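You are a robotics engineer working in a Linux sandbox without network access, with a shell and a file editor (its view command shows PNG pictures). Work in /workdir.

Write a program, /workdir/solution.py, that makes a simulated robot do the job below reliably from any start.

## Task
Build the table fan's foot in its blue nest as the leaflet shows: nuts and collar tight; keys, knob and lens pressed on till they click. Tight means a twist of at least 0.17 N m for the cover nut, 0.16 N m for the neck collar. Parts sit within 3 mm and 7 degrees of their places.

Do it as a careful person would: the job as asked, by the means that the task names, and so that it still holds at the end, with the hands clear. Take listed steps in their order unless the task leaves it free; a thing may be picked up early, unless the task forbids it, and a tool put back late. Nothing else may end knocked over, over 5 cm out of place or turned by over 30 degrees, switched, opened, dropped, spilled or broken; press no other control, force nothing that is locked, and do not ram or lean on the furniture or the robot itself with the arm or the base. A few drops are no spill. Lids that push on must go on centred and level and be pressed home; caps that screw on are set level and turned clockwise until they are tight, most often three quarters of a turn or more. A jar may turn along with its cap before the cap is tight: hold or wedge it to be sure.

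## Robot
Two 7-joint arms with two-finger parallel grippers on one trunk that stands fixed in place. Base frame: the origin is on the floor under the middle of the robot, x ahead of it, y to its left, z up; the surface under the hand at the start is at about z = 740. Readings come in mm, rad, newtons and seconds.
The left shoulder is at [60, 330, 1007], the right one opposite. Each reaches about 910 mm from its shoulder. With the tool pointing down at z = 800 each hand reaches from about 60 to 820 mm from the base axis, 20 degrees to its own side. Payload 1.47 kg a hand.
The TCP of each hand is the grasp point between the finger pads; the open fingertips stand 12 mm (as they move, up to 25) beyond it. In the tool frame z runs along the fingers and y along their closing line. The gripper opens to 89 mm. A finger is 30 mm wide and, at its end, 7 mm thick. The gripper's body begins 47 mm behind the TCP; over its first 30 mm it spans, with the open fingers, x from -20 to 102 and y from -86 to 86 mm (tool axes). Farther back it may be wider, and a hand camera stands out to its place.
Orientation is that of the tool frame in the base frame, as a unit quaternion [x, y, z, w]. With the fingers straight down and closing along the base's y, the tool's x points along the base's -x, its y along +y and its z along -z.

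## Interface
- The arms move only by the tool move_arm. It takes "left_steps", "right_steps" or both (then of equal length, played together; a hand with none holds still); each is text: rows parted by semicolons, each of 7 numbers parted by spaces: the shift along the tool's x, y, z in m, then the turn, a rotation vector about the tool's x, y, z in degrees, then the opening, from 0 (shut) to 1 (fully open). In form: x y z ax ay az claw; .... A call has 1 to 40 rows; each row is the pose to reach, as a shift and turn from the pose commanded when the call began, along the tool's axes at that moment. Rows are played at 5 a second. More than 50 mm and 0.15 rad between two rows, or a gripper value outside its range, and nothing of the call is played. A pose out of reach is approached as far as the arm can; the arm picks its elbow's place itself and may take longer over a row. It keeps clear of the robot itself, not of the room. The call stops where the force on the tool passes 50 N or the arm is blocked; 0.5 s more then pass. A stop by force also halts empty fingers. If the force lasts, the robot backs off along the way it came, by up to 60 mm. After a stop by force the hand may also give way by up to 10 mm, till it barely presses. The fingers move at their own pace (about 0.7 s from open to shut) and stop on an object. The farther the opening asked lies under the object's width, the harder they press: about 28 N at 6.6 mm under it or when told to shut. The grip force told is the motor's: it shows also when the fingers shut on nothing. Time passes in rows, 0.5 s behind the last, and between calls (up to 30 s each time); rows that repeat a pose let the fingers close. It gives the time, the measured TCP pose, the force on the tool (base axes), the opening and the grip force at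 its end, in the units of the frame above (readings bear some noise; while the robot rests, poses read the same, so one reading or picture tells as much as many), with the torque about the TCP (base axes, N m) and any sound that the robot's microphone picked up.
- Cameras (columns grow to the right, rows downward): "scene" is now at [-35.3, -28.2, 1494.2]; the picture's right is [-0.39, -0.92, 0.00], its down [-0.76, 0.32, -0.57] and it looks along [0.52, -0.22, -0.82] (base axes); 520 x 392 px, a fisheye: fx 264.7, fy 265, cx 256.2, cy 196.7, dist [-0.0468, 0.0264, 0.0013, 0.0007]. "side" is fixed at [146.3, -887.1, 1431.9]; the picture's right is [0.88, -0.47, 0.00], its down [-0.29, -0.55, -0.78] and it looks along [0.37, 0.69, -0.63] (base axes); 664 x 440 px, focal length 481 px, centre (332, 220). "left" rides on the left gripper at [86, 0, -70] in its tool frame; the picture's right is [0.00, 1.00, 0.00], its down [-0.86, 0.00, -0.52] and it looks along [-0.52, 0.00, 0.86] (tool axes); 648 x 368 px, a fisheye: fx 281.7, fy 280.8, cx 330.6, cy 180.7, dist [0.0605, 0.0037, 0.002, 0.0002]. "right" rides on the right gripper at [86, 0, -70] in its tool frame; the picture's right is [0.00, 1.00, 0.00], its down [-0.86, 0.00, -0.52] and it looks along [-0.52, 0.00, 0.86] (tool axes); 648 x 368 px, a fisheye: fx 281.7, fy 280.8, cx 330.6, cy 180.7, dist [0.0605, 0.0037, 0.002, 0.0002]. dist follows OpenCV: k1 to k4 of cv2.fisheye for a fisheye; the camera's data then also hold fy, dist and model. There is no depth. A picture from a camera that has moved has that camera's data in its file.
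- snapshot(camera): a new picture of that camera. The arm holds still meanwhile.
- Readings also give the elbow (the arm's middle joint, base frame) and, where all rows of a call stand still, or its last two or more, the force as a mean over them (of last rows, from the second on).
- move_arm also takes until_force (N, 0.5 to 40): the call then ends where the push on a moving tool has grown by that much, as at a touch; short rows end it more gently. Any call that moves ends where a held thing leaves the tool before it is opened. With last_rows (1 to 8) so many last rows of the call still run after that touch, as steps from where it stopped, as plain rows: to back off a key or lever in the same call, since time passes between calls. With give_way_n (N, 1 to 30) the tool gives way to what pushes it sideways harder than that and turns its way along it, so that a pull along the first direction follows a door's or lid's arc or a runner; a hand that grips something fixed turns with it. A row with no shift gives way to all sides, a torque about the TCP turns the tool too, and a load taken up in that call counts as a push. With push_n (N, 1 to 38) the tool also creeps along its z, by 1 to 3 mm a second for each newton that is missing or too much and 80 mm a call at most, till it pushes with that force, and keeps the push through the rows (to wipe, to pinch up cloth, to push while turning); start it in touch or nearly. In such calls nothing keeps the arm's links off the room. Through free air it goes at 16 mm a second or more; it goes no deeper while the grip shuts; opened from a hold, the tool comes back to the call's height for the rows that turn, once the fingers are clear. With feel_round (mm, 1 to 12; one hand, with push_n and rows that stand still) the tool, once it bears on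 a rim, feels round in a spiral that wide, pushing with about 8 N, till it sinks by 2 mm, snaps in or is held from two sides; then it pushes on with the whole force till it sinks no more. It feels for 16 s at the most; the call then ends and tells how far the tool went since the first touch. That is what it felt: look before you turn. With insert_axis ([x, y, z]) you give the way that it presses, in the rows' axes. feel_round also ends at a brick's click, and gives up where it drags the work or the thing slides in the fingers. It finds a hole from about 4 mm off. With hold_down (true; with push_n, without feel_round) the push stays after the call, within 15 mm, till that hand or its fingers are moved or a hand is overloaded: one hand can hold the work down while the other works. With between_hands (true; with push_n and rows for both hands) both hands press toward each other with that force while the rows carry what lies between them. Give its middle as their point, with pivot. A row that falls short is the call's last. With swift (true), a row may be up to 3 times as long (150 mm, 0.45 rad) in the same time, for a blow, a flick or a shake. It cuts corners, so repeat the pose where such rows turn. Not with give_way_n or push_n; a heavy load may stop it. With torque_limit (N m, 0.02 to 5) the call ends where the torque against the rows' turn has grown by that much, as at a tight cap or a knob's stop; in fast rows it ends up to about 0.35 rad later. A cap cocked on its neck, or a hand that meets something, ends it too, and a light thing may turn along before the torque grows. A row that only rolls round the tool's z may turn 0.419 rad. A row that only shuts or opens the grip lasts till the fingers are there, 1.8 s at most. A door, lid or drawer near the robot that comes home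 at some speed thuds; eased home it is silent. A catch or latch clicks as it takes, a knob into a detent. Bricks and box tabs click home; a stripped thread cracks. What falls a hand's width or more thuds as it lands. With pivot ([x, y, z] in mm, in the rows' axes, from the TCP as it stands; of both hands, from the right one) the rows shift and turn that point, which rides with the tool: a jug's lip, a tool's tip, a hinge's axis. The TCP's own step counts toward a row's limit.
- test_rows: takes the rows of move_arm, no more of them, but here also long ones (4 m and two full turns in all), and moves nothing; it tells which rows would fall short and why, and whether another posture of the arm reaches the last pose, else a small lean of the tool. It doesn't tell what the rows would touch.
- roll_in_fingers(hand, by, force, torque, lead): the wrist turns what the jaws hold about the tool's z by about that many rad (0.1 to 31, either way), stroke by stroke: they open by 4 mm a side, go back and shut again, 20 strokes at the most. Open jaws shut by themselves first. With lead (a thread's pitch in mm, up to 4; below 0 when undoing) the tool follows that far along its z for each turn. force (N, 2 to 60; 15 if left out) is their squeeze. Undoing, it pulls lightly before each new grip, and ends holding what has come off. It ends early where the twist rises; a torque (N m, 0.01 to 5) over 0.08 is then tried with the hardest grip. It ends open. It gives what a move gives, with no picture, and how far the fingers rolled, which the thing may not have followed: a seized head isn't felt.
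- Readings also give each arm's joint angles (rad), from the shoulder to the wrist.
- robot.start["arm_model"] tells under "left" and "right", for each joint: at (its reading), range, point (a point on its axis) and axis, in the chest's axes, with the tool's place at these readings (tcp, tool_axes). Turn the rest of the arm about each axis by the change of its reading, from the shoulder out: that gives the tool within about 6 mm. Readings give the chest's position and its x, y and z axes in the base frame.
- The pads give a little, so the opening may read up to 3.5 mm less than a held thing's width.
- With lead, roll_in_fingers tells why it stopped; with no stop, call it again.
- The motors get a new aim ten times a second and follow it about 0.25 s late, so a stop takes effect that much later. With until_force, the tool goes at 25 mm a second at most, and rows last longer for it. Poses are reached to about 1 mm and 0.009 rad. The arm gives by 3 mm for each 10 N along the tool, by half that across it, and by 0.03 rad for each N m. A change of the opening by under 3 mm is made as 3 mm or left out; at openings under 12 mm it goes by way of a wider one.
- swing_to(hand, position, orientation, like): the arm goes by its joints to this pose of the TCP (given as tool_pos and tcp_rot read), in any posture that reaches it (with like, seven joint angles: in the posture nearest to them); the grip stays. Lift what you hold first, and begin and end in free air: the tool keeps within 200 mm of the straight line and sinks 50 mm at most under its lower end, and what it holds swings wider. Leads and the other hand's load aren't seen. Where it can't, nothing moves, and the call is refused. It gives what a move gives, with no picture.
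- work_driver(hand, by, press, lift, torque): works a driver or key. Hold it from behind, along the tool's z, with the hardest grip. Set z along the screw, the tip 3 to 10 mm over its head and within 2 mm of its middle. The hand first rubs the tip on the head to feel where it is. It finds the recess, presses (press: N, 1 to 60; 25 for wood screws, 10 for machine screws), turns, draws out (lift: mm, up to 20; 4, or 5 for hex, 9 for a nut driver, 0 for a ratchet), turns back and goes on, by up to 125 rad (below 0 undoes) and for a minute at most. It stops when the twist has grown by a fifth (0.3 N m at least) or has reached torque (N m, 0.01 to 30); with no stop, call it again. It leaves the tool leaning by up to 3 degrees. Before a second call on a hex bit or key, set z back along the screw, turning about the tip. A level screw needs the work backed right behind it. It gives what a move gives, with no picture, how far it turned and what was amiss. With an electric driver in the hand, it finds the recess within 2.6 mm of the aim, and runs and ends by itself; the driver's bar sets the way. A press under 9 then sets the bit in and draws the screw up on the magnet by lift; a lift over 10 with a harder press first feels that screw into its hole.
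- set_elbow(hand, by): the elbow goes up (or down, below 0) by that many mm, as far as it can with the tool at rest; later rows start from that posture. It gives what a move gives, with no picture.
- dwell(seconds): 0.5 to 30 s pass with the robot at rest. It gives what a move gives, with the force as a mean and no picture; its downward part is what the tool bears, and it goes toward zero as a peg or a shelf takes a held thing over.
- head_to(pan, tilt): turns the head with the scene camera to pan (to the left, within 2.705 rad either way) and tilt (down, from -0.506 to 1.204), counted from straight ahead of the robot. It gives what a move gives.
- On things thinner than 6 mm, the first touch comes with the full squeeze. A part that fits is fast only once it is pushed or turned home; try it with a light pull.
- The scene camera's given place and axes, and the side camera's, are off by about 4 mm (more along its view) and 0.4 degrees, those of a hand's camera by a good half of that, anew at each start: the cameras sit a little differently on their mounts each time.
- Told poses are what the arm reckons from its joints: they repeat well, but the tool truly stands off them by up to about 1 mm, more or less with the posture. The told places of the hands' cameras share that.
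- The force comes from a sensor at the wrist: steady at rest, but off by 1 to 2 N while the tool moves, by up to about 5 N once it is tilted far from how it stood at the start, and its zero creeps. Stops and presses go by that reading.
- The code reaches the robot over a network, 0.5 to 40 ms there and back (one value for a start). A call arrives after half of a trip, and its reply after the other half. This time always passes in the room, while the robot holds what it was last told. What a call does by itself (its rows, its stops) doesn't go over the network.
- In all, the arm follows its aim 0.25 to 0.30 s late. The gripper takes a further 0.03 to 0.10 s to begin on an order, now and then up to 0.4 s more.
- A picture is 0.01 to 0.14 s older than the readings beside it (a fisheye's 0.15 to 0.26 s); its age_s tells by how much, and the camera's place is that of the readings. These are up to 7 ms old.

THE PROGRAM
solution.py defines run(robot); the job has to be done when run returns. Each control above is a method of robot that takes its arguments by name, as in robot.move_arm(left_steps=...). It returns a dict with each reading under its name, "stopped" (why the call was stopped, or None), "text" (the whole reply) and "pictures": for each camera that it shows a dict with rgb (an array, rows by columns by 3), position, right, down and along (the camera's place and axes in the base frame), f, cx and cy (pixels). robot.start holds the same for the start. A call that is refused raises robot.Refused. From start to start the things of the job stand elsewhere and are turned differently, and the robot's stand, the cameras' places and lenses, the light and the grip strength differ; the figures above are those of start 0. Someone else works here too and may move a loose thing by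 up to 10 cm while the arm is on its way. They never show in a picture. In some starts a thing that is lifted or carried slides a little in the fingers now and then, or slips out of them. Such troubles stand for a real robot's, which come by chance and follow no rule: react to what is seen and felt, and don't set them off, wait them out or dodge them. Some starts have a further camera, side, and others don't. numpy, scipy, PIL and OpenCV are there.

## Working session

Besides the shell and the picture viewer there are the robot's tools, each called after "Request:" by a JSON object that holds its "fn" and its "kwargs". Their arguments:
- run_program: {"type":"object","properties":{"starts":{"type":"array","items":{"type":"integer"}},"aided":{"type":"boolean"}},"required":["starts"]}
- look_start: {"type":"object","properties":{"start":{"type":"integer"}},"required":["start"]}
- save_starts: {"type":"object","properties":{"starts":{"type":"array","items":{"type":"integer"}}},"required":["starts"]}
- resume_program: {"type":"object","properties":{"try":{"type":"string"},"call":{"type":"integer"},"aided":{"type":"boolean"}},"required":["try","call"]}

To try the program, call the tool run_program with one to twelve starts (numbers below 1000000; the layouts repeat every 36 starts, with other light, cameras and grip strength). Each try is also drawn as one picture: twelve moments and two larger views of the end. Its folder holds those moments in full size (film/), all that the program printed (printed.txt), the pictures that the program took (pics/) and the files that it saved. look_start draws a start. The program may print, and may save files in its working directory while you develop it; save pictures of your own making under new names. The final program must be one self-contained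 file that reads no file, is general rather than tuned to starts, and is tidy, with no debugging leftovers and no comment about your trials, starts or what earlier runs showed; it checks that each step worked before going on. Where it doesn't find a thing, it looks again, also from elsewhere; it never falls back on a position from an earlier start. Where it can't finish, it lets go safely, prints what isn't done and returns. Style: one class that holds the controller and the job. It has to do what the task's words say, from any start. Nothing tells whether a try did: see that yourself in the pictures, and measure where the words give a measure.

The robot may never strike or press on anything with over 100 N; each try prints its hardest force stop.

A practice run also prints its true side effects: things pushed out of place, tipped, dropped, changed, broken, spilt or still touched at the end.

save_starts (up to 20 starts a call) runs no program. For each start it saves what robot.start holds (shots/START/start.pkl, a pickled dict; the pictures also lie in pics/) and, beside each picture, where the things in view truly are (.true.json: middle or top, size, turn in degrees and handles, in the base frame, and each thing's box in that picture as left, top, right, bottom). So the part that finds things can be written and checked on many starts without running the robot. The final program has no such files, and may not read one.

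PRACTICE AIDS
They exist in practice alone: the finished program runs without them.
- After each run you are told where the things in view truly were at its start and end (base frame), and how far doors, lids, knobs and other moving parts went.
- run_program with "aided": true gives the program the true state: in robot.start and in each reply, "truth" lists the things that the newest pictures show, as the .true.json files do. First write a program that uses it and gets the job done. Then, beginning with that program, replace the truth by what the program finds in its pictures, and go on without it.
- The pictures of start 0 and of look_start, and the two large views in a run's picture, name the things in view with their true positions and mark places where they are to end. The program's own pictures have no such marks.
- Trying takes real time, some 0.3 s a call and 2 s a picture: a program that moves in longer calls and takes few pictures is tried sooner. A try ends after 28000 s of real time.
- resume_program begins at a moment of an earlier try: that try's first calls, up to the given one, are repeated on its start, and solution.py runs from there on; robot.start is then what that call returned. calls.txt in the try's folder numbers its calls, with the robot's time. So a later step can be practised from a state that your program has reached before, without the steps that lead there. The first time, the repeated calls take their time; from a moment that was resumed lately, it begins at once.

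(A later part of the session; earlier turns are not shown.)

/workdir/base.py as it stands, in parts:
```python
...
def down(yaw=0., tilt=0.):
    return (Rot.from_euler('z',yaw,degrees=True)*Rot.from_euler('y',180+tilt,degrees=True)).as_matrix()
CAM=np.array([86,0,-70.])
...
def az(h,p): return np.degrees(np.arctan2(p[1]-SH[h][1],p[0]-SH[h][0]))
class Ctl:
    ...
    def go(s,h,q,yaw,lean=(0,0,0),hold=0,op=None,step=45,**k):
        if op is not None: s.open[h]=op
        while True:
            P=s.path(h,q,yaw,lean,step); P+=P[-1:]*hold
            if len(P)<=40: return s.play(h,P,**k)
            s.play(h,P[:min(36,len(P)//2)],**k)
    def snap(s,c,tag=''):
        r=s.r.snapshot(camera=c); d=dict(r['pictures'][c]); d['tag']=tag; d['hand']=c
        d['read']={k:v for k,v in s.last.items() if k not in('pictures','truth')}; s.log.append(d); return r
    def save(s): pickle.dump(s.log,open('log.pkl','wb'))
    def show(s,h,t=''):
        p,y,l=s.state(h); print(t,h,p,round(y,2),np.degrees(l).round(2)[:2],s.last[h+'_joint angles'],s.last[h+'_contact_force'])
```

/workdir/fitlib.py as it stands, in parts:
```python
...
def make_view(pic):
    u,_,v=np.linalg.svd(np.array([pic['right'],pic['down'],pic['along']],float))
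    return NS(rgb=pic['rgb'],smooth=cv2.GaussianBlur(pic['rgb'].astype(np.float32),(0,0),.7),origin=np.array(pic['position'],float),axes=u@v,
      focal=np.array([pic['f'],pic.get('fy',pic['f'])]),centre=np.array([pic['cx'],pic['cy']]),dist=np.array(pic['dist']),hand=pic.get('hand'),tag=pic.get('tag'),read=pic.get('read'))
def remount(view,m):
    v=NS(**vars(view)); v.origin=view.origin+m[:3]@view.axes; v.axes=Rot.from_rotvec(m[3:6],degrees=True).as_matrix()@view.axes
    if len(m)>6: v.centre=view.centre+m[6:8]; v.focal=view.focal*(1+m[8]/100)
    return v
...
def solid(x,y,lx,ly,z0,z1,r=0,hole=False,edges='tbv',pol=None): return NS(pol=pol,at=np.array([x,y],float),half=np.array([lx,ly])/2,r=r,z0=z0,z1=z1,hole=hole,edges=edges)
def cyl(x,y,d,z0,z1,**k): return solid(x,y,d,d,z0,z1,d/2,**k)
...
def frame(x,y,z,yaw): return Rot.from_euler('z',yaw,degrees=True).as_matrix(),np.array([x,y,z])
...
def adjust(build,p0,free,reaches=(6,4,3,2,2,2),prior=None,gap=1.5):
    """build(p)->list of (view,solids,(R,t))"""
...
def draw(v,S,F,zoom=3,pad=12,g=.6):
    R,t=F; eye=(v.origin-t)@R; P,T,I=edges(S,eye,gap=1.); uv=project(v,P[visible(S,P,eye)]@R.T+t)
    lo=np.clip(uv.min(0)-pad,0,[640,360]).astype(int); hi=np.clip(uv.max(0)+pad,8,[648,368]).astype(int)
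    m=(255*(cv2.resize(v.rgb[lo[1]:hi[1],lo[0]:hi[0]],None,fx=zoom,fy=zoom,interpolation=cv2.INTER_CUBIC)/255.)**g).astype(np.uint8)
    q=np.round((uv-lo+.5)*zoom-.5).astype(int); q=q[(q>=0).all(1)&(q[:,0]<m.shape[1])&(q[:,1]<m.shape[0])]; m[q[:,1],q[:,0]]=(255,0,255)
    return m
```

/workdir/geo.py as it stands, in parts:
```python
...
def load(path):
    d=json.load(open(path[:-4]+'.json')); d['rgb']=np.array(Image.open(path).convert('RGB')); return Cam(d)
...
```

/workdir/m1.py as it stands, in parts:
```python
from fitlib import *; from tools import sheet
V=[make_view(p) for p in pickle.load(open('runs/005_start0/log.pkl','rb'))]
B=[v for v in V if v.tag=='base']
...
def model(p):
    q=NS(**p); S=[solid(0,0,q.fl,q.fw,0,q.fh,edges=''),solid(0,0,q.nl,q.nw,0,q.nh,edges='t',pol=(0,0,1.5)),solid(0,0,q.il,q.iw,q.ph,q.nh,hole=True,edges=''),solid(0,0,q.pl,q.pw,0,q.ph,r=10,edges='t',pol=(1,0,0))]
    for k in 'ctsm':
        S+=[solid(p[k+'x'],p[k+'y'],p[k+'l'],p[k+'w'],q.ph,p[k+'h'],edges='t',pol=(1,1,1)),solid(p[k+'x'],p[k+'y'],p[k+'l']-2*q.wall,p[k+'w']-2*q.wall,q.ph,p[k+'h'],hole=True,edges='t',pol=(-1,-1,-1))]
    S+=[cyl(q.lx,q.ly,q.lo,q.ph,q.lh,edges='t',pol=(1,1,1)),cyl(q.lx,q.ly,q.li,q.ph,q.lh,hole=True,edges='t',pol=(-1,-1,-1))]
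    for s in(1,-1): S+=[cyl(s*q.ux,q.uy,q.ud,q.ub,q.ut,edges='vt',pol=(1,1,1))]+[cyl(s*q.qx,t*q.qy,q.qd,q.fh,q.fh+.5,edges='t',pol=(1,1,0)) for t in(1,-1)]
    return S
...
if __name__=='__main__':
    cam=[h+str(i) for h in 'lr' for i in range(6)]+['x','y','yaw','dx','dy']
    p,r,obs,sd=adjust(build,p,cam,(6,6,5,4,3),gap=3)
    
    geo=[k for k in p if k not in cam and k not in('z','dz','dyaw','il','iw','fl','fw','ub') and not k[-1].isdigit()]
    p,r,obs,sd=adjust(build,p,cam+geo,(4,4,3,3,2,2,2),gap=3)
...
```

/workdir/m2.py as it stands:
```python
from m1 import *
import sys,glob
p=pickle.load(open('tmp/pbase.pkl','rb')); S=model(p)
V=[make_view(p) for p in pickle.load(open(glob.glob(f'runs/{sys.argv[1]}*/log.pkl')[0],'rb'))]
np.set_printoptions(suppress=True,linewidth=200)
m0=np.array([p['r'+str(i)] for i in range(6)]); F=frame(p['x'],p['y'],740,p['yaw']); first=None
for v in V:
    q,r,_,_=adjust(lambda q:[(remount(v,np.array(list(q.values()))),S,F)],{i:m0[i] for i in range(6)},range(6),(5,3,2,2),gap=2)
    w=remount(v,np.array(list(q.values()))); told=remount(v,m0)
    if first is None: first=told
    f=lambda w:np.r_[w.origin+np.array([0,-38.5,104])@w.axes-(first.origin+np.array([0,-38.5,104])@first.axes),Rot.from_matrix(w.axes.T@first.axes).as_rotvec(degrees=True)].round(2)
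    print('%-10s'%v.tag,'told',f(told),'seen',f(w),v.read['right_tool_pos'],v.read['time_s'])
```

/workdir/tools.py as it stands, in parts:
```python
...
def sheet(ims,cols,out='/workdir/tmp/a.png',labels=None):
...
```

```bash
cd /workdir; python3 m2.py 006
```

```text
arrive     told [0. 0. 0. 0. 0. 0.] seen [-0.16  0.29 -1.06 -0.03 -0.07 -0.01] [533.6, -116.5, 863.1] 9.3
dwell      told [-0.12 -0.01 -0.1  -0.    0.01  0.01] seen [-0.05  0.05 -0.39 -0.05 -0.08 -0.02] [533.6, -116.4, 863.1] 10.8
dwell      told [-0.12 -0.01 -0.1  -0.    0.01  0.01] seen [ 0.    0.01 -0.35 -0.03 -0.05 -0.03] [533.6, -116.5, 863.1] 12.4
zero       told [ 0.28  1.15 -1.29 -0.03  0.02  0.01] seen [ 0.27  0.86 -1.68 -0.03  0.   -0.02] [534.0, -115.6, 862.1] 13.9
zero       told [-0.72  1.24 -0.99 -0.03  0.01  0.01] seen [-0.57  1.37 -1.45 -0.02 -0.04  0.01] [533.0, -115.1, 861.8] 14.7
zero       told [-0.63  1.25 -1.09 -0.03  0.01  0.  ] seen [-0.5   1.32 -1.48 -0.01 -0.04 -0.01] [533.0, -115.1, 861.8] 15.5
xback      told [-0.32  0.86 -0.89 -0.02  0.02  0.03] seen [-1.06  2.44 -1.29 -0.03 -0.05  0.16] [533.3, -115.5, 861.9] 16.6
dwell      told [-0.42  0.85 -0.99 -0.03  0.01  0.  ] seen [-0.31  1.11 -1.45 -0.1  -0.09 -0.03] [533.3, -115.5, 861.8] 18.2
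xback      told [-1.14  1.76 -0.71  0.03 -0.06  0.13] seen [ 0.83  1.28 -1.27 -0.04 -0.08 -0.14] [532.3, -114.6, 862.6] 19.2
dwell      told [-0.19  1.11 -1.4   0.   -0.    0.02] seen [ 0.02  1.13 -1.57 -0.05 -0.06 -0.04] [533.6, -115.7, 861.9] 20.7
xback      told [-0.16  0.79 -1.4  -0.01 -0.01  0.06] seen [-1.29  2.95 -1.67 -0.   -0.06  0.24] [533.6, -116.0, 861.8] 21.8
dwell      told [-0.17  1.2  -1.3  -0.   -0.    0.07] seen [-0.06  1.24 -1.46 -0.05 -0.06  0.02] [533.5, -115.6, 862.0] 23.4
yback hold told [-0.26  1.09 -1.1  -0.   -0.02  0.03] seen [-0.11  1.25 -1.22 -0.12 -0.13 -0.03] [533.5, -115.7, 862.1] 24.8
yback hold told [ 0.24  0.99 -1.   -0.01 -0.01  0.05] seen [ 0.39  1.11 -1.17 -0.07 -0.06 -0.  ] [533.9, -115.8, 862.2] 26.1
yback hold told [-0.39  0.78 -1.5  -0.01 -0.    0.03] seen [-0.35  0.91 -1.82 -0.04 -0.09 -0.03] [533.3, -116.0, 861.7] 27.5
zback hold told [-0.52  1.57 -0.79 -0.02  0.01  0.01] seen [-0.38  1.59 -1.04 -0.01 -0.04 -0.01] [533.2, -114.9, 862.4] 28.9
zback hold told [-0.3   1.17 -0.89 -0.02  0.    0.01] seen [-0.25  1.35 -1.18 -0.09 -0.1  -0.01] [533.4, -115.3, 862.3] 30.3
zback hold told [-0.31  0.94 -1.09 -0.03  0.01  0.01] seen [-0.54  1.23 -1.18 -0.1  -0.08  0.02] [533.5, -115.7, 862.3] 31.7
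z2         told [-0.33  0.93 -1.09 -0.04  0.02  0.01] seen [-0.41  0.86 -1.28 -0.11 -0.04 -0.  ] [533.3, -115.6, 862.2] 33.2
z2         told [-0.33  0.93 -1.09 -0.04  0.02  0.01] seen [-0.39  0.87 -1.27 -0.1  -0.02  0.  ] [533.1, -115.7, 862.3] 34.7
z2         told [-0.33  0.93 -1.09 -0.04  0.02  0.01] seen [-0.38  0.91 -1.12 -0.09 -0.03 -0.  ] [533.1, -115.6, 862.3] 36.3
x+.3       told [-0.29  0.95 -0.89 -0.03 -0.    0.  ] seen [-0.4   0.86 -1.14 -0.07 -0.06 -0.01] [533.2, -115.6, 862.4] 37.1
x+.3       told [ 0.25  1.98 -0.7  -0.01 -0.02  0.04] seen [ 0.17  1.71 -0.93 -0.   -0.06 -0.01] [533.8, -114.8, 862.4] 37.8
x+.3       told [ 0.12  1.89 -0.8  -0.01 -0.    0.03] seen [-0.03  1.74 -1.14 -0.03 -0.08 -0.01] [533.7, -114.9, 862.3] 38.6
x+.3       told [ 0.13  1.89 -0.8  -0.01 -0.01  0.03] seen [ 0.02  1.76 -1.07 -0.01 -0.07 -0.02] [533.7, -114.8, 862.4] 39.4
```

```bash
cd /workdir; cat base.py > solution.py; cat >> solution.py <<'E'
def run(robot):
    c=Ctl(robot)
    def park(h):
        sg=1 if h=='left' else -1
        p=[380,520*sg,1020]; yaw=az(h,p)+sg*90; a=np.radians(az(h,p))
        c.last=robot.swing_to(hand=h,position=p,orientation=list(Rot.from_matrix(down(yaw)).as_quat()),like=[-sg*a,-.4,0,2.2,0,1.2,-1.57])
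    park('left');park('right')
    def look(h,p,z,yaw,back,tag):
        R=down(yaw); d=Rot.from_euler('z',yaw,degrees=True).apply([1,0,0])
        t=np.array([p[0],p[1],z])-d*back-R@CAM
        up=[t[0],t[1],max(t[2],850)]
        c.go(h,up,yaw,hold=3*int(t[2]>=850))
        if t[2]<850: c.go(h,t,yaw,hold=3)
        c.snap(h,tag)
        if t[2]<850: c.go(h,up,yaw)
    def touch(h,p,z0,yaw,tag):
        c.go(h,[p[0],p[1],860],yaw,op=0); c.go(h,[p[0],p[1],z0],yaw,hold=2)
        c.go(h,[p[0],p[1],z0-16],yaw,step=1,until_force=3); c.show(h,'T '+tag); c.last=robot.dwell(seconds=.5); c.show(h,'T '+tag)
        c.go(h,[p[0],p[1],860],yaw)
    nest=[535,-101]
    h='right'
    for yaw in (0,-90,-180,-270): look(h,nest,930,yaw,70,'base')
    for yaw in (-270,-180,-90,0): look(h,[571,-168],925,yaw,100,'base')
    for yaw in (0,-90,-180,-270): look(h,[571,-33],925,yaw,50,'base')
    touch(h,[535,-165],785,-90,'plate'); touch(h,[571,-169],835,-90,'stud'); touch(h,[531,-109],797,-90,'socket'); touch(h,[535+77,-101],785,-90,'nestwall'); touch(h,[680,-230],773,-90,'table')
    touch(h,[535-42+14,-101+34],795,-90,'fence')
    touch(h,[555+20,-372-40],815,-90,'covertop');touch(h,[555+44,-372],840,-90,'boss');touch(h,[555-36,-372-62],820,-90,'dial')
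    for o in (0,.15,.3,.5,.7,1): c.go(h,[680,-230,860],-90,op=o,hold=4); c.snap(h,'fingers'); print(o,c.last['right_grip_width'])
    for yaw in (-20,-90,-180,-270): look(h,[555,-372],950,yaw,70,'cover')
    for yaw in (-20,-90,-180,-270): look(h,[590,-372],920,yaw,90,'cover')
    for nm,p in(('ring',[413,-543]),('tube',[394,-438]),('collar',[418,-272]),('knob',[555,-535]),('lens',[683,-378]),('cap',[685,-110]),('key',[404,-135])):
        for i,yaw in enumerate((-30,-120,-210,-290)): look(h,p,925 if nm=='tube' else 870,yaw+(az(h,p)//10)*10,30 if i%2 else 80,nm)
    park(h)
    h='left'
    for yaw in (0,90,180,270): look(h,nest,930,yaw,70,'base')
    look(h,[500,0],930,180,70,'base')
    for nm,p in(('switch',[698,136]),('timer',[721,-2]),('lamp',[536,108]),('weight',[523,175]),('nut',[435,98]),('term',[373,51]),('socket',[575,275])):
        for i,yaw in enumerate((30,120,210,290)):
            if nm=='timer' and i<2: yaw=150+i*30
            look(h,p,890,yaw+(az(h,p)//10)*10,30 if i%2 else 80,nm)
    touch(h,[450,300],773,90,'table')
    c.save()
E
```

```text
(no output)
```

Request:
{"fn": "run_program", "kwargs": {"starts": [0]}}

```text
start 0: the program ran to its end; ended at 540 s after 332 calls; force stops 0; side effects: none; picture: runs/007_start0/film.png
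truly, at the start (base frame, mm): iron weight middle [523.0, 175.0, 750.0], turned -124.0 degrees; iron weight middle [609.0, 160.0, 750.0], turned -4.0 degrees; run capacitor middle [685.0, -110.0, 756.0], turned 7.0 degrees; terminal block middle [373.0, 51.0, 749.0], turned 143.0 degrees; speed switch middle [698.0, 136.0, 764.0], turned -76.0 degrees; clockwork timer middle [721.0, -2.0, 766.0], turned 58.0 degrees; pilot lamp middle [536.0, 108.0, 763.0], turned -107.0 degrees; top cover middle [555.0, -372.0, 770.0], turned -90.0 degrees; trim ring middle [413.0, -543.0, 744.0], turned 177.0 degrees; neck tube middle [394.0, -438.0, 775.0], turned 173.0 degrees; cover nut middle [620.0, 82.0, 746.0], turned -110.0 degrees; cover nut middle [435.0, 98.0, 746.0], turned 125.0 degrees; piano key middle [650.0, -2.0, 747.0], turned -113.0 degrees; piano key middle [404.0, -135.0, 747.0], turned -162.0 degrees; piano key middle [424.0, -213.0, 747.0], turned -116.0 degrees; piano key middle [420.0, -378.0, 747.0], turned -168.0 degrees
truly, at the end (base frame, mm): iron weight middle [523.0, 175.0, 750.0], turned -124.0 degrees; iron weight middle [609.0, 160.0, 750.0], turned -4.0 degrees; run capacitor middle [685.0, -110.0, 756.0], turned 7.0 degrees; terminal block middle [373.0, 51.0, 749.0], turned 143.0 degrees; speed switch middle [698.0, 136.0, 764.0], turned -76.0 degrees; clockwork timer middle [721.0, -2.0, 766.0], turned 58.0 degrees; pilot lamp middle [536.0, 108.0, 763.0], turned -107.0 degrees; top cover middle [555.0, -372.0, 770.0], turned -90.0 degrees; trim ring middle [413.0, -543.0, 744.0], turned 177.0 degrees; neck tube middle [394.0, -438.0, 775.0], turned 173.0 degrees; cover nut middle [620.0, 82.0, 746.0], turned -110.0 degrees; cover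 nut middle [435.0, 98.0, 746.0], turned 125.0 degrees; piano key middle [650.0, -2.0, 747.0], turned -113.0 degrees; piano key middle [404.0, -135.0, 747.0], turned -162.0 degrees; piano key middle [424.0, -213.0, 747.0], turned -116.0 degrees; piano key middle [420.0, -378.0, 747.0], turned -168.0 degrees
 0.16] [-0.192, 0.4, 0.035, 2.025, -0.019, 0.719, -1.717] [-0.4, -0.5, 0.3]
T covertop right [ 575.3 -412.   802.4] -89.84 [0.16 0.  ] [-0.192, 0.4, 0.035, 2.025, -0.019, 0.717, -1.719] [-0.5, -0.2, 0.0]
T boss right [ 599.1 -371.5  824.9] -89.92 [0. 0.] [-0.138, 0.412, 0.066, 1.93, -0.037, 0.801, -1.625] [-0.9, -0.4, -0.1]
T boss right [ 599.  -371.5  824.9] -89.92 [0. 0.] [-0.138, 0.412, 0.066, 1.932, -0.037, 0.799, -1.625] [-0.8, -0.3, 0.2]
STOP stopped in row 15 (right hand): the force on the tool changed by as much as was asked; the commanded pose now lies on the row's line, as far along as the tool got
T dial right [ 519.8 -434.3  807.3] -89.92 [0. 0.] [-0.248, 0.253, 0.026, 2.229, -0.009, 0.658, -1.789] [-0.3, -0.3, 0.5]
T dial right [ 519.6 -434.3  807.4] -89.92 [0. 0.] [-0.248, 0.253, 0.026, 2.231, -0.01, 0.658, -1.789] [-0.1, -0.2, 0.3]
0 0.0
0.15 12.8
0.3 26.8
0.5 44.8
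0.7 62.0
1 88.8
REACH left hand out of reach, approached as far as the arm can: row 16 (row 16: the arm is stretched; short by 5.0 mm and 0.122 rad)
REACH left hand out of reach, approached as far as the arm can: row 2 (row 2: the arm is stretched; short by 8.0 mm and 0.122 rad)
REACH left hand out of reach, approached as far as the arm can: row 2 (row 2: the arm is stretched; short by 6.0 mm and 0.105 rad)
REACH left hand out of reach, approached as far as the arm can: row 3 (row 3: the arm is stretched; short by 3.0 mm and 0.017 rad)
REACH left hand out of reach, approached as far as the arm can: row 1 (row 1: the arm is stretched; short by 15.0 mm and 0.07 rad)
REACH left hand out of reach, approached as far as the arm can: row 1 (row 1: the arm is stretched; short by 8.0 mm and 0.07 rad)
REACH left hand out of reach, approached as far as the arm can: row 1 (row 1: the arm is stretched; short by 3.0 mm and 0.052 rad)
REACH left hand out of reach, approached as far as the arm can: row 1 (row 1: the arm is stretched; short by 4.0 mm and 0.052 rad)
REACH left hand out of reach, approached as far as the arm can: row 1 (row 1: the arm is stretched; short by 4.0 mm and 0.052 rad)
STOP stopped in row 11 (left hand): the force on the tool changed by as much as was asked; the commanded pose now lies on the row's line, as far along as the tool got
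T table left [449.9 300.4 764.6] 90.16 [ 0.   -0.16] [-1.115, 0.407, 1.114, 2.499, -0.716, 0.571, -0.976] [0.0, 0.5, 0.6]
T table left [450.  300.3 764.6] 90.16 [-0.16 -0.16] [-1.115, 0.407, 1.114, 2.499, -0.716, 0.571, -0.974] [0.0, 0.3, 0.5]
```

```bash
cd /workdir; grep '^T' runs/007_start0/printed.txt | cut -c1-50 | awk 'NR%2==0'; sed -i 's/005_start0/007_start0/' m1.py; sed -i "s/gap=3)/gap=3.5)/g; s/'z','dz','dyaw',/'z','dz',/; s/'dx','dy'\]/'dx','dy','dyaw']/" m1.py; python3 m1.py | cut -c1-1200; python3 -c "
from fitlib import *; from tools import *
V=[make_view(p) for p in pickle.load(open('runs/007_start0/log.pkl','rb'))]
sheet([gam(v.rgb[150:,130:530],.5) for v in V if v.tag=='fingers'],3,'tmp/b.png')
"
```

```text
T plate right [ 534.9 -165.5  780.5] -90.08 [0.24 
T stud right [ 571.2 -169.2  827.4] -90.0 [ 0.24 -
T socket right [ 531.3 -109.1  792.5] -89.84 [ 0. 
T nestwall right [ 612.1 -101.   779.6] -90.0 [-0.
T table right [ 679.5 -229.4  764.5] -89.84 [0.16 
T fence right [507.3 -67.  788.4] -89.92 [0.16 0. 
T covertop right [ 575.3 -412.   802.4] -89.84 [0.
T boss right [ 599.  -371.5  824.9] -89.92 [0. 0.]
T dial right [ 519.6 -434.3  807.4] -89.92 [0. 0.]
T table left [450.  300.3 764.6] 90.16 [-0.16 -0.1
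{'l0': 1.75, 'l1': -5.42, 'l2': 5.14, 'l3': 0.11, 'l4': 0.32, 'l5': -0.21, 'r0': -0.35, 'r1': -1.31, 'r2': 3.86, 'r3': 0.02, 'r4': 0.04, 'r5': -0.2, 'x': 534.77, 'y': -101.57, 'yaw': -90.19, 'dx': 0.68, 'dy': 0.77, 'dyaw': 0.15, 'nl': 224.79, 'nw': 165.07, 'nh': 8.41, 'pl': 199.77, 'pw': 139.53, 'fh': 3.21, 'ph': 8.58, 'wall': 2.11, 'cx': -0.07, 'cy': 37.99, 'cl': 44.74, 'cw': 26.75, 'ch': 17.51, 'tx': -52.11, 'ty': -6.06, 'tl': 42.66, 'tw': 20.81, 'th': 17.24, 'sx': -34.02, 'sy': -42.08, 'sl': 98.67, 'sw': 30.79, 'sh': 17.36, 'mx': 61.94, 'my': -36.02, 'ml': 46.81, 'mw': 46.72, 'mh': 17.6, 'lx': 7.9, 'ly': -4.03, 'lo': 19.18, 'li': 12.92, 'lh': 21.21, 'ux': 67.99, 'uy': 36.11, 'ud': 3.75, 'ut': 56.99, 'qx': 121.06, 'qy': 77.07, 'qd': 6.35}
[0.22, 0.22, 0.24, 0.19, 0.27, 0.29, 0.22, 0.22, 0.22, 0.24, 0.23, 0.25, 0.29, 0.26, 0.19, 0.22, 0.22]
right [ 534.69 -101.67  740.13  -90.17] 0.18 [0.112, 0.372, 0.361, 1.906, -0.164, 0.894, -2.595]
right [ 534.79 -101.75  740.16  -90.18] 0.18 [0.278, 0.295, 0.152, 1.99, -0.058, 0.86, -1.108]
right [ 534.43 -101.55  739.72  -90.16] 0.15 [0.48, 0.274, -0.019, 2.021, 0.009, 0.85, 0.456]
right [ 534.85 -101.54  739.85  -90.2 ] 0.14 [0.674, 0.339, -0.211, 1.934, 0.082, 0.874, 1.99]
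right [ 534.78 -101.29  739.88  -90.17] 0.25 [0.524, 0.351, -0.26, 1.943, 0.115, 0.866, 1.77]
right [ 534.53 -101.59  739.75  -90.29] 0.26 [0.311, 0.389, -0.012, 1.864, 0.007, 0.892, 0.298]
right [ 534.88 -101.34  740.11  -90.23] 0.16 [0.11, 0.368, 0.243, 1.911, -0.113, 0.874, -1.162]
right [ 534.75 -101.6   739.8   -90.21] 0.2 [-0.141, 0.344, 0.49, 1.986, -0.211, 0.857, -2.679]
right [ 534.79 -101.53  740.15  -90.16] 0.19 [0.164, 0.672, 0.443, 1.489, -0.311, 1.054, -2.466]
right [ 534.85 -101.3   740.03  -90.18] 0.18 [0.307, 0.471, 0.192, 1.749, -0.108, 0.932, -1.026]
right [ 534.83 -101.51  740.18  -90.2 ] 0.21 [0.585, 0.417, -0.03, 1.82, 0.017, 0.904, 0.546]
right [ 534.75 -102.01  740.1   -90.17] 0.13 [0.822, 0.602, -0.311, 1.564, 0.208, 1.007, 2.021]
left [ 535.28 -100.87  739.9   -89.99] 0.2 [0.38, 0.803, 0.522, 1.279, -0.405, 1.162, -2.21]
left [ 535.54 -100.29  739.94  -90.02] 0.18 [0.524, 0.668, 0.264, 1.431, -0.18, 1.068, -0.756]
left [ 535.36 -100.86  739.95  -90.01] 0.16 [0.763, 0.637, -0.012, 1.457, 0.005, 1.04, 0.756]
left [ 535.53 -100.78  740.03  -90.1 ] 0.17 [0.944, 0.75, -0.279, 1.3, 0.213, 1.119, 2.206]
left [ 535.5  -100.72  740.16  -90.01] 0.21 [0.745, 0.344, -0.089, 1.913, 0.037, 0.89, 0.644]
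```

View /workdir/tmp/b.png

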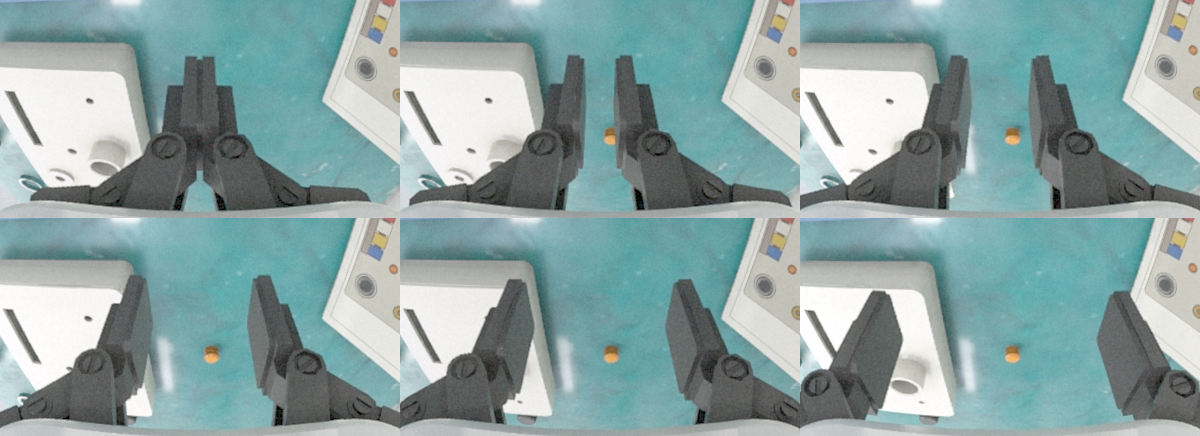

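```bash
cd /workdir; cat > m3.py <<'E'
from m1 import *
p=pickle.load(open('tmp/pbase.pkl','rb'))
for k in('nh','fh','ph','ch','th','sh','mh','lh','ut'): p[k]+=6.6
for h in 'lr':
    p[h+'1']+=6.6*.518; p[h+'2']-=6.6*.855
cam=[h+str(i) for h in 'lr' for i in range(6)]+['x','y','yaw','dx','dy','dyaw']
p,r,obs,sd=adjust(build,p,cam,(3,2,2),gap=3.5); print({k:round(float(p[k]),2) for k in cam})
M={h:np.array([p[h[0]+str(i)] for i in range(6)]) for h in('left','right')}
pickle.dump([remount(v,M[v.hand]) for v in V],open('tmp/views0.pkl','wb'))
E
python3 m3.py; cat > m4.py <<'E'
from fitlib import *; from tools import sheet
import sys
V=pickle.load(open('tmp/views0.pkl','rb'))
def go(tag,p,model,fixed=(),reach=(6,4,3,2,2,2),zoom=3,gap=1.):
    vs=[v for v in V if v.tag==tag]
    b=lambda p:[(v,model(NS(**p)),frame(p['x'],p['y'],740,p['yaw'])) for v in vs]
    p,r,obs,sd=adjust(b,p,[k for k in('x','y','yaw') if k not in fixed],(8,6,4),gap=gap)
    p,r,obs,sd=adjust(b,p,[k for k in p if k not in fixed],reach,gap=gap)
    print(tag,{k:round(float(x),2) for k,x in p.items()},[round(float(np.median(abs(x))),2) for x in r if len(x)])
    return [draw(*a,zoom=zoom) for a in b(p)]
if __name__=='__main__':
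    D=(-1,-1,-1)
    m=go('cover',dict(x=555,y=-372,yaw=-90,l=200,w=140,r=10,h=36,nx=0,ny=42,no=33,ni=27,nh=60,dx=62,dy=-36,do=32,dh=43,di=11,lx=8,ly=-4,ld=10,sx=-34,sy=-42,sl=78,sw=12,ux=68,uy=36,ud=7),
      lambda q:[solid(0,0,q.l,q.w,0,q.h,r=q.r,edges='t'),cyl(q.nx,q.ny,q.no,q.h,q.nh,edges='tv'),cyl(q.nx,q.ny,q.ni,q.h,q.nh,hole=True,edges='t'),cyl(q.dx,q.dy,q.do,q.h,q.dh,edges='t'),cyl(q.dx,q.dy,q.di,0,q.dh,hole=True,edges='t',pol=D),
       cyl(q.lx,q.ly,q.ld,0,q.h,hole=True,edges='t',pol=D),solid(q.sx,q.sy,q.sl,q.sw,0,q.h,hole=True,edges='t',pol=D)]+[cyl(s*q.ux,q.uy,q.ud,0,q.h,hole=True,edges='t',pol=D) for s in(1,-1)],zoom=2,gap=2)
    sheet([m[i] for i in(1,2,4,6)],2)
E
python3 m4.py
```

```text
{'l0': 1.75, 'l1': -2.01, 'l2': -0.5, 'l3': 0.11, 'l4': 0.32, 'l5': -0.22, 'r0': -0.33, 'r1': 2.09, 'r2': -1.79, 'r3': 0.03, 'r4': 0.05, 'r5': -0.2, 'x': 534.76, 'y': -101.56, 'yaw': -90.19, 'dx': 0.68, 'dy': 0.77, 'dyaw': 0.15}
cover {'x': 553.96, 'y': -373.27, 'yaw': -89.82, 'l': 200.39, 'w': 140.15, 'r': 9.54, 'h': 38.16, 'nx': -1.02, 'ny': 40.25, 'no': 29.98, 'ni': 29.88, 'nh': 59.45, 'dx': 61.89, 'dy': -36.06, 'do': 31.6, 'dh': 43.03, 'di': 12.08, 'lx': 7.83, 'ly': -4.08, 'ld': 9.6, 'sx': -34.09, 'sy': -42.04, 'sl': 77.13, 'sw': 11.58, 'ux': 68.02, 'uy': 35.95, 'ud': 6.39} [0.17, 0.33, 0.25, 0.21, 0.21, 0.29, 0.2, 0.29]
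```

View /workdir/tmp/a.png

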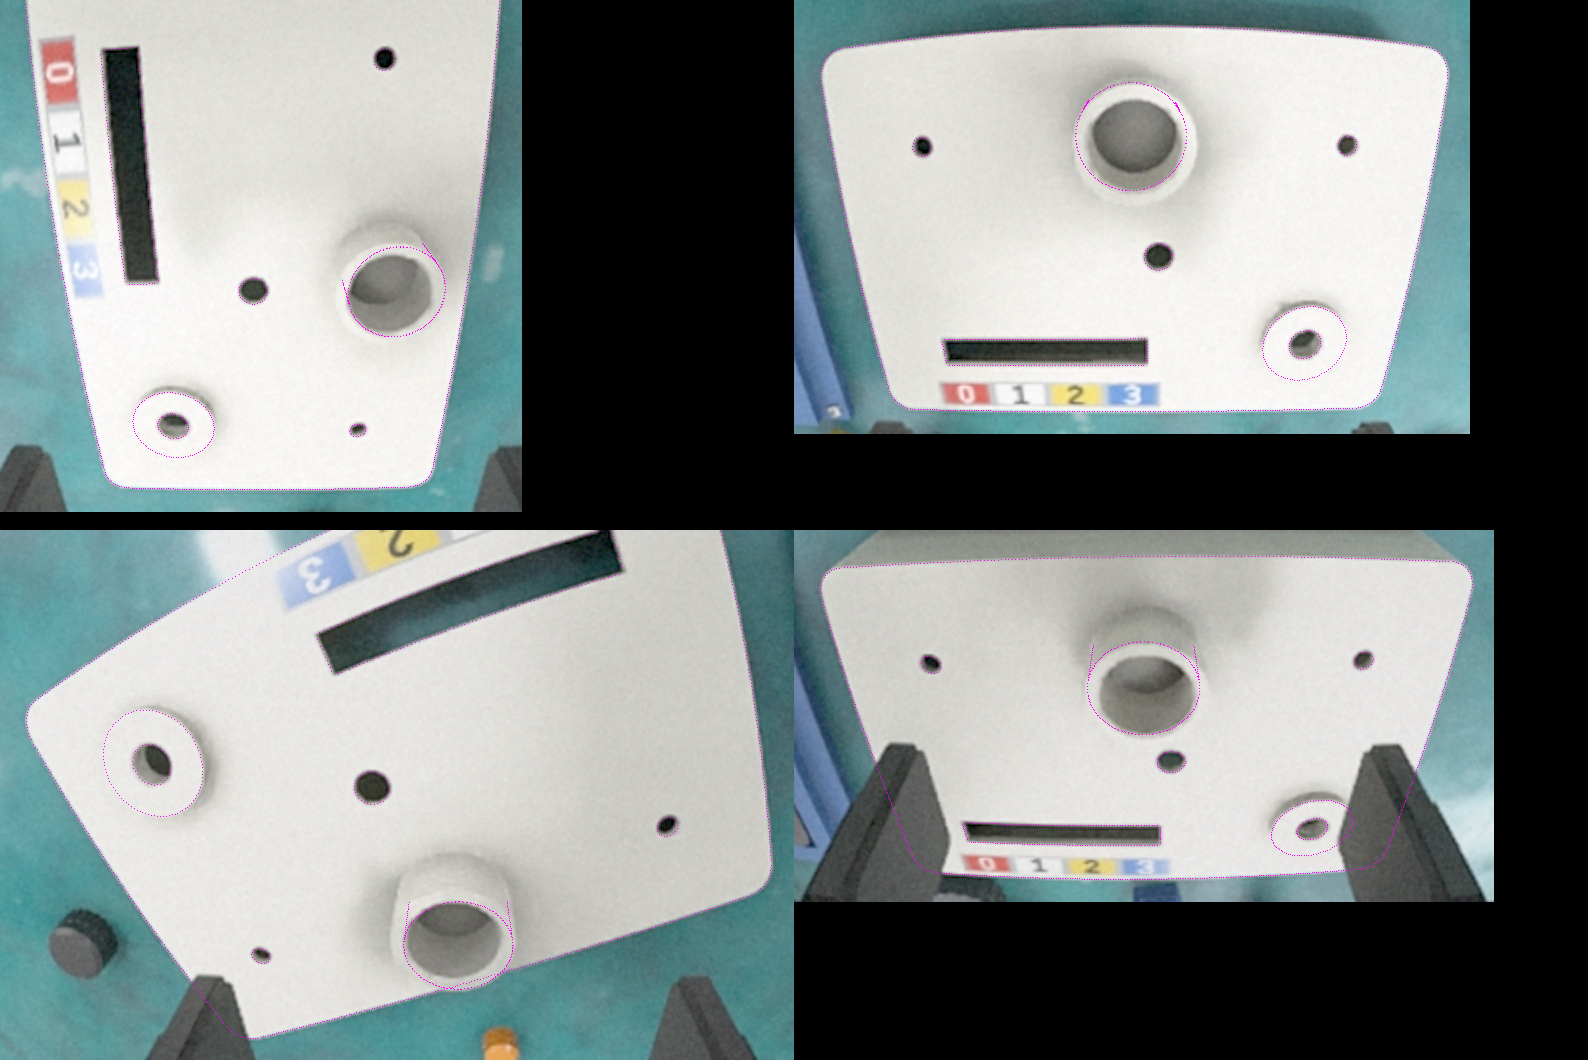

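```bash
cd /workdir; cat > m5.py <<'E'
from m4 import *
D=(-1,-1,-1);L=(1,1,1)
go('cover',dict(x=554,y=-373.3,yaw=-89.8,nx=0,ny=38,no=34,ni=26,nh=60),lambda q:[cyl(q.nx,q.ny,q.no,38,q.nh,edges='t',pol=L),cyl(q.nx,q.ny,q.ni,38,q.nh,hole=True,edges='t',pol=D),solid(0,0,200,140,0,38,r=10,edges='t')],reach=(3,2,2),gap=2)
A=[]
A+=go('ring',dict(x=412,y=-544,yaw=0,o=43,i=34,h=8),lambda q:[cyl(0,0,q.o,0,q.h,edges='t',pol=(1,0,0)),cyl(0,0,q.i,0,q.h,hole=True,edges='t',pol=(-1,0,0))],['yaw'],zoom=2)
A+=go('tube',dict(x=393,y=-439,yaw=0,o=25,i=19,h=70),lambda q:[cyl(0,0,q.o,0,q.h,edges='t',pol=(1,0,0)),cyl(0,0,q.i,0,q.h,hole=True,edges='t',pol=(-1,0,0))],['yaw'],zoom=2)
A+=go('collar',dict(x=418,y=-272,yaw=0,o=44,i=26,h=16),lambda q:[cyl(0,0,q.o,0,q.h),cyl(0,0,q.i,0,q.h,hole=True,edges='t')],['yaw'],zoom=2)
A+=go('knob',dict(x=555,y=-535,yaw=0,o=28,h=16),lambda q:[cyl(0,0,q.o,0,q.h)],['yaw'])
A+=go('lens',dict(x=683,y=-378,yaw=0,o=15,h=12),lambda q:[cyl(0,0,q.o,0,q.h)],['yaw'])
A+=go('cap',dict(x=685,y=-110,yaw=7,l=38,w=20,h=26),lambda q:[solid(0,0,q.l,q.w,0,q.h)])
A+=go('key',dict(x=404,y=-135,yaw=-162,l=19,w=24,h=14),lambda q:[solid(0,0,q.l,q.w,0,q.h,r=1)])
sheet([m[:230,:300] for m in A],4)
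A=[]
A+=go('switch',dict(x=698,y=136,yaw=-76,l=92,w=24,h=26,pit=21,sl=8,sw=8,sh=40,tl=4,tw=4,th=47.5),lambda q:[solid(0,0,q.l,q.w,0,q.h)]+[solid(k*q.pit,0,q.sl,q.sw,q.h,q.sh) for k in(-1.5,-.5,.5,1.5)]+[solid(k*q.pit,0,q.tl,q.tw,q.sh,q.th,edges='t') for k in(-1.5,-.5,.5,1.5)],zoom=2,reach=(3,2,2,2))
A+=go('timer',dict(x=721,y=-2,yaw=58,l=40,w=40,h=26,d=8,sh=44,e=5,th=52),lambda q:[solid(0,0,q.l,q.w,0,q.h),cyl(0,0,q.d,q.h,q.sh),cyl(0,0,q.e,q.sh,q.th)],reach=(3,2,2,2))
A+=go('lamp',dict(x=536,y=108,yaw=0,o=12,h=32,d=8,th=46),lambda q:[cyl(0,0,q.o,0,q.h),cyl(0,0,q.d,q.h,q.th)],['yaw'],reach=(3,2,2,2))
A+=go('weight',dict(x=523,y=175,yaw=0,o=46,h=20,i=8),lambda q:[cyl(0,0,q.o,0,q.h),cyl(0,0,q.i,0,q.h,hole=True,edges='t',pol=D)],['yaw'],zoom=2)
A+=go('nut',dict(x=435,y=98,yaw=0,o=23,h=12,i=6),lambda q:[cyl(0,0,q.o,0,q.h),cyl(0,0,q.i,0,q.h,hole=True,edges='t',pol=D)],['yaw'])
A+=go('term',dict(x=373,y=51,yaw=143,l=36,w=14,h=16),lambda q:[solid(0,0,q.l,q.w,0,q.h)])
A+=go('socket',dict(x=575,y=275,yaw=0,l=30,w=42,h=3,o=20,i=13,th=20),lambda q:[solid(0,0,q.l,q.w,0,q.h,edges='t'),cyl(0,0,q.o,q.h,q.th,edges='t'),cyl(0,0,q.i,q.h,q.th,hole=True,edges='t',pol=D)],zoom=2)
sheet([m[:250,:390] for m in A],4,'tmp/b.png')
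E
python3 m5.py
```

```text
cover {'x': 553.99, 'y': -373.24, 'yaw': -89.83, 'nx': -0.17, 'ny': 37.91, 'no': 33.8, 'ni': 25.74, 'nh': 59.5} [0.16, 0.41, 0.27, 0.22, 0.3, 0.45, 0.29, 0.37]
ring {'x': 412.09, 'y': -543.29, 'yaw': 0.0, 'o': 43.14, 'i': 32.45, 'h': 7.25} [0.45, 0.46, 0.44, 0.24]
tube {'x': 393.45, 'y': -438.18, 'yaw': 0.0, 'o': 25.26, 'i': 19.14, 'h': 69.28} [0.2, 0.6, 0.14, 0.47]
collar {'x': 415.23, 'y': -272.32, 'yaw': 0.0, 'o': 44.61, 'i': 25.87, 'h': 15.84} [0.58, 0.75, 0.43, 0.83]
knob {'x': 555.5, 'y': -536.83, 'yaw': 0.0, 'o': 26.45, 'h': 14.57} [0.5, 0.67, 0.63, 0.62]
lens {'x': 682.03, 'y': -376.24, 'yaw': 0.0, 'o': 14.62, 'h': 11.11} [0.52, 0.75, 0.73, 0.71]
cap {'x': 685.02, 'y': -111.3, 'yaw': 6.57, 'l': 37.32, 'w': 19.4, 'h': 26.07} [0.49, 0.38, 0.23, 0.42]
key {'x': 403.39, 'y': -136.34, 'yaw': -162.17, 'l': 19.13, 'w': 23.92, 'h': 11.87} [0.99, 0.34, 0.37, 0.38]
switch {'x': 698.81, 'y': 135.99, 'yaw': -75.86, 'l': 91.41, 'w': 23.74, 'h': 24.18, 'pit': 22.07, 'sl': 7.79, 'sw': 7.47, 'sh': 38.58, 'tl': 3.96, 'tw': 2.98, 'th': 48.06} [0.45, 0.62, 0.36, 0.45]
timer {'x': 721.32, 'y': -2.46, 'yaw': 58.34, 'l': 39.99, 'w': 39.81, 'h': 25.77, 'd': 9.17, 'sh': 44.39, 'e': 6.06, 'th': 51.58} [0.15, 0.24, 0.35, 1.06]
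lamp {'x': 536.13, 'y': 107.76, 'yaw': 0.0, 'o': 12.02, 'h': 30.98, 'd': 8.12, 'th': 44.95} [0.35, 0.32, 0.5, 1.02]
weight {'x': 523.05, 'y': 175.16, 'yaw': 0.0, 'o': 45.78, 'h': 20.1, 'i': 6.88} [0.28, 0.6, 0.19, 0.72]
nut {'x': 435.89, 'y': 97.62, 'yaw': 0.0, 'o': 22.95, 'h': 12.27, 'i': 6.53} [0.37, 0.55, 0.31, 0.44]
term {'x': 373.72, 'y': 50.94, 'yaw': 142.79, 'l': 34.92, 'w': 13.41, 'h': 19.17} [0.22, 0.34, 0.19, 0.24]
socket {'x': 576.69, 'y': 273.28, 'yaw': 0.29, 'l': 31.19, 'w': 37.33, 'h': 3.11, 'o': 21.54, 'i': 13.94, 'th': 20.15} [0.85, 0.83, 0.89, 1.0]
```

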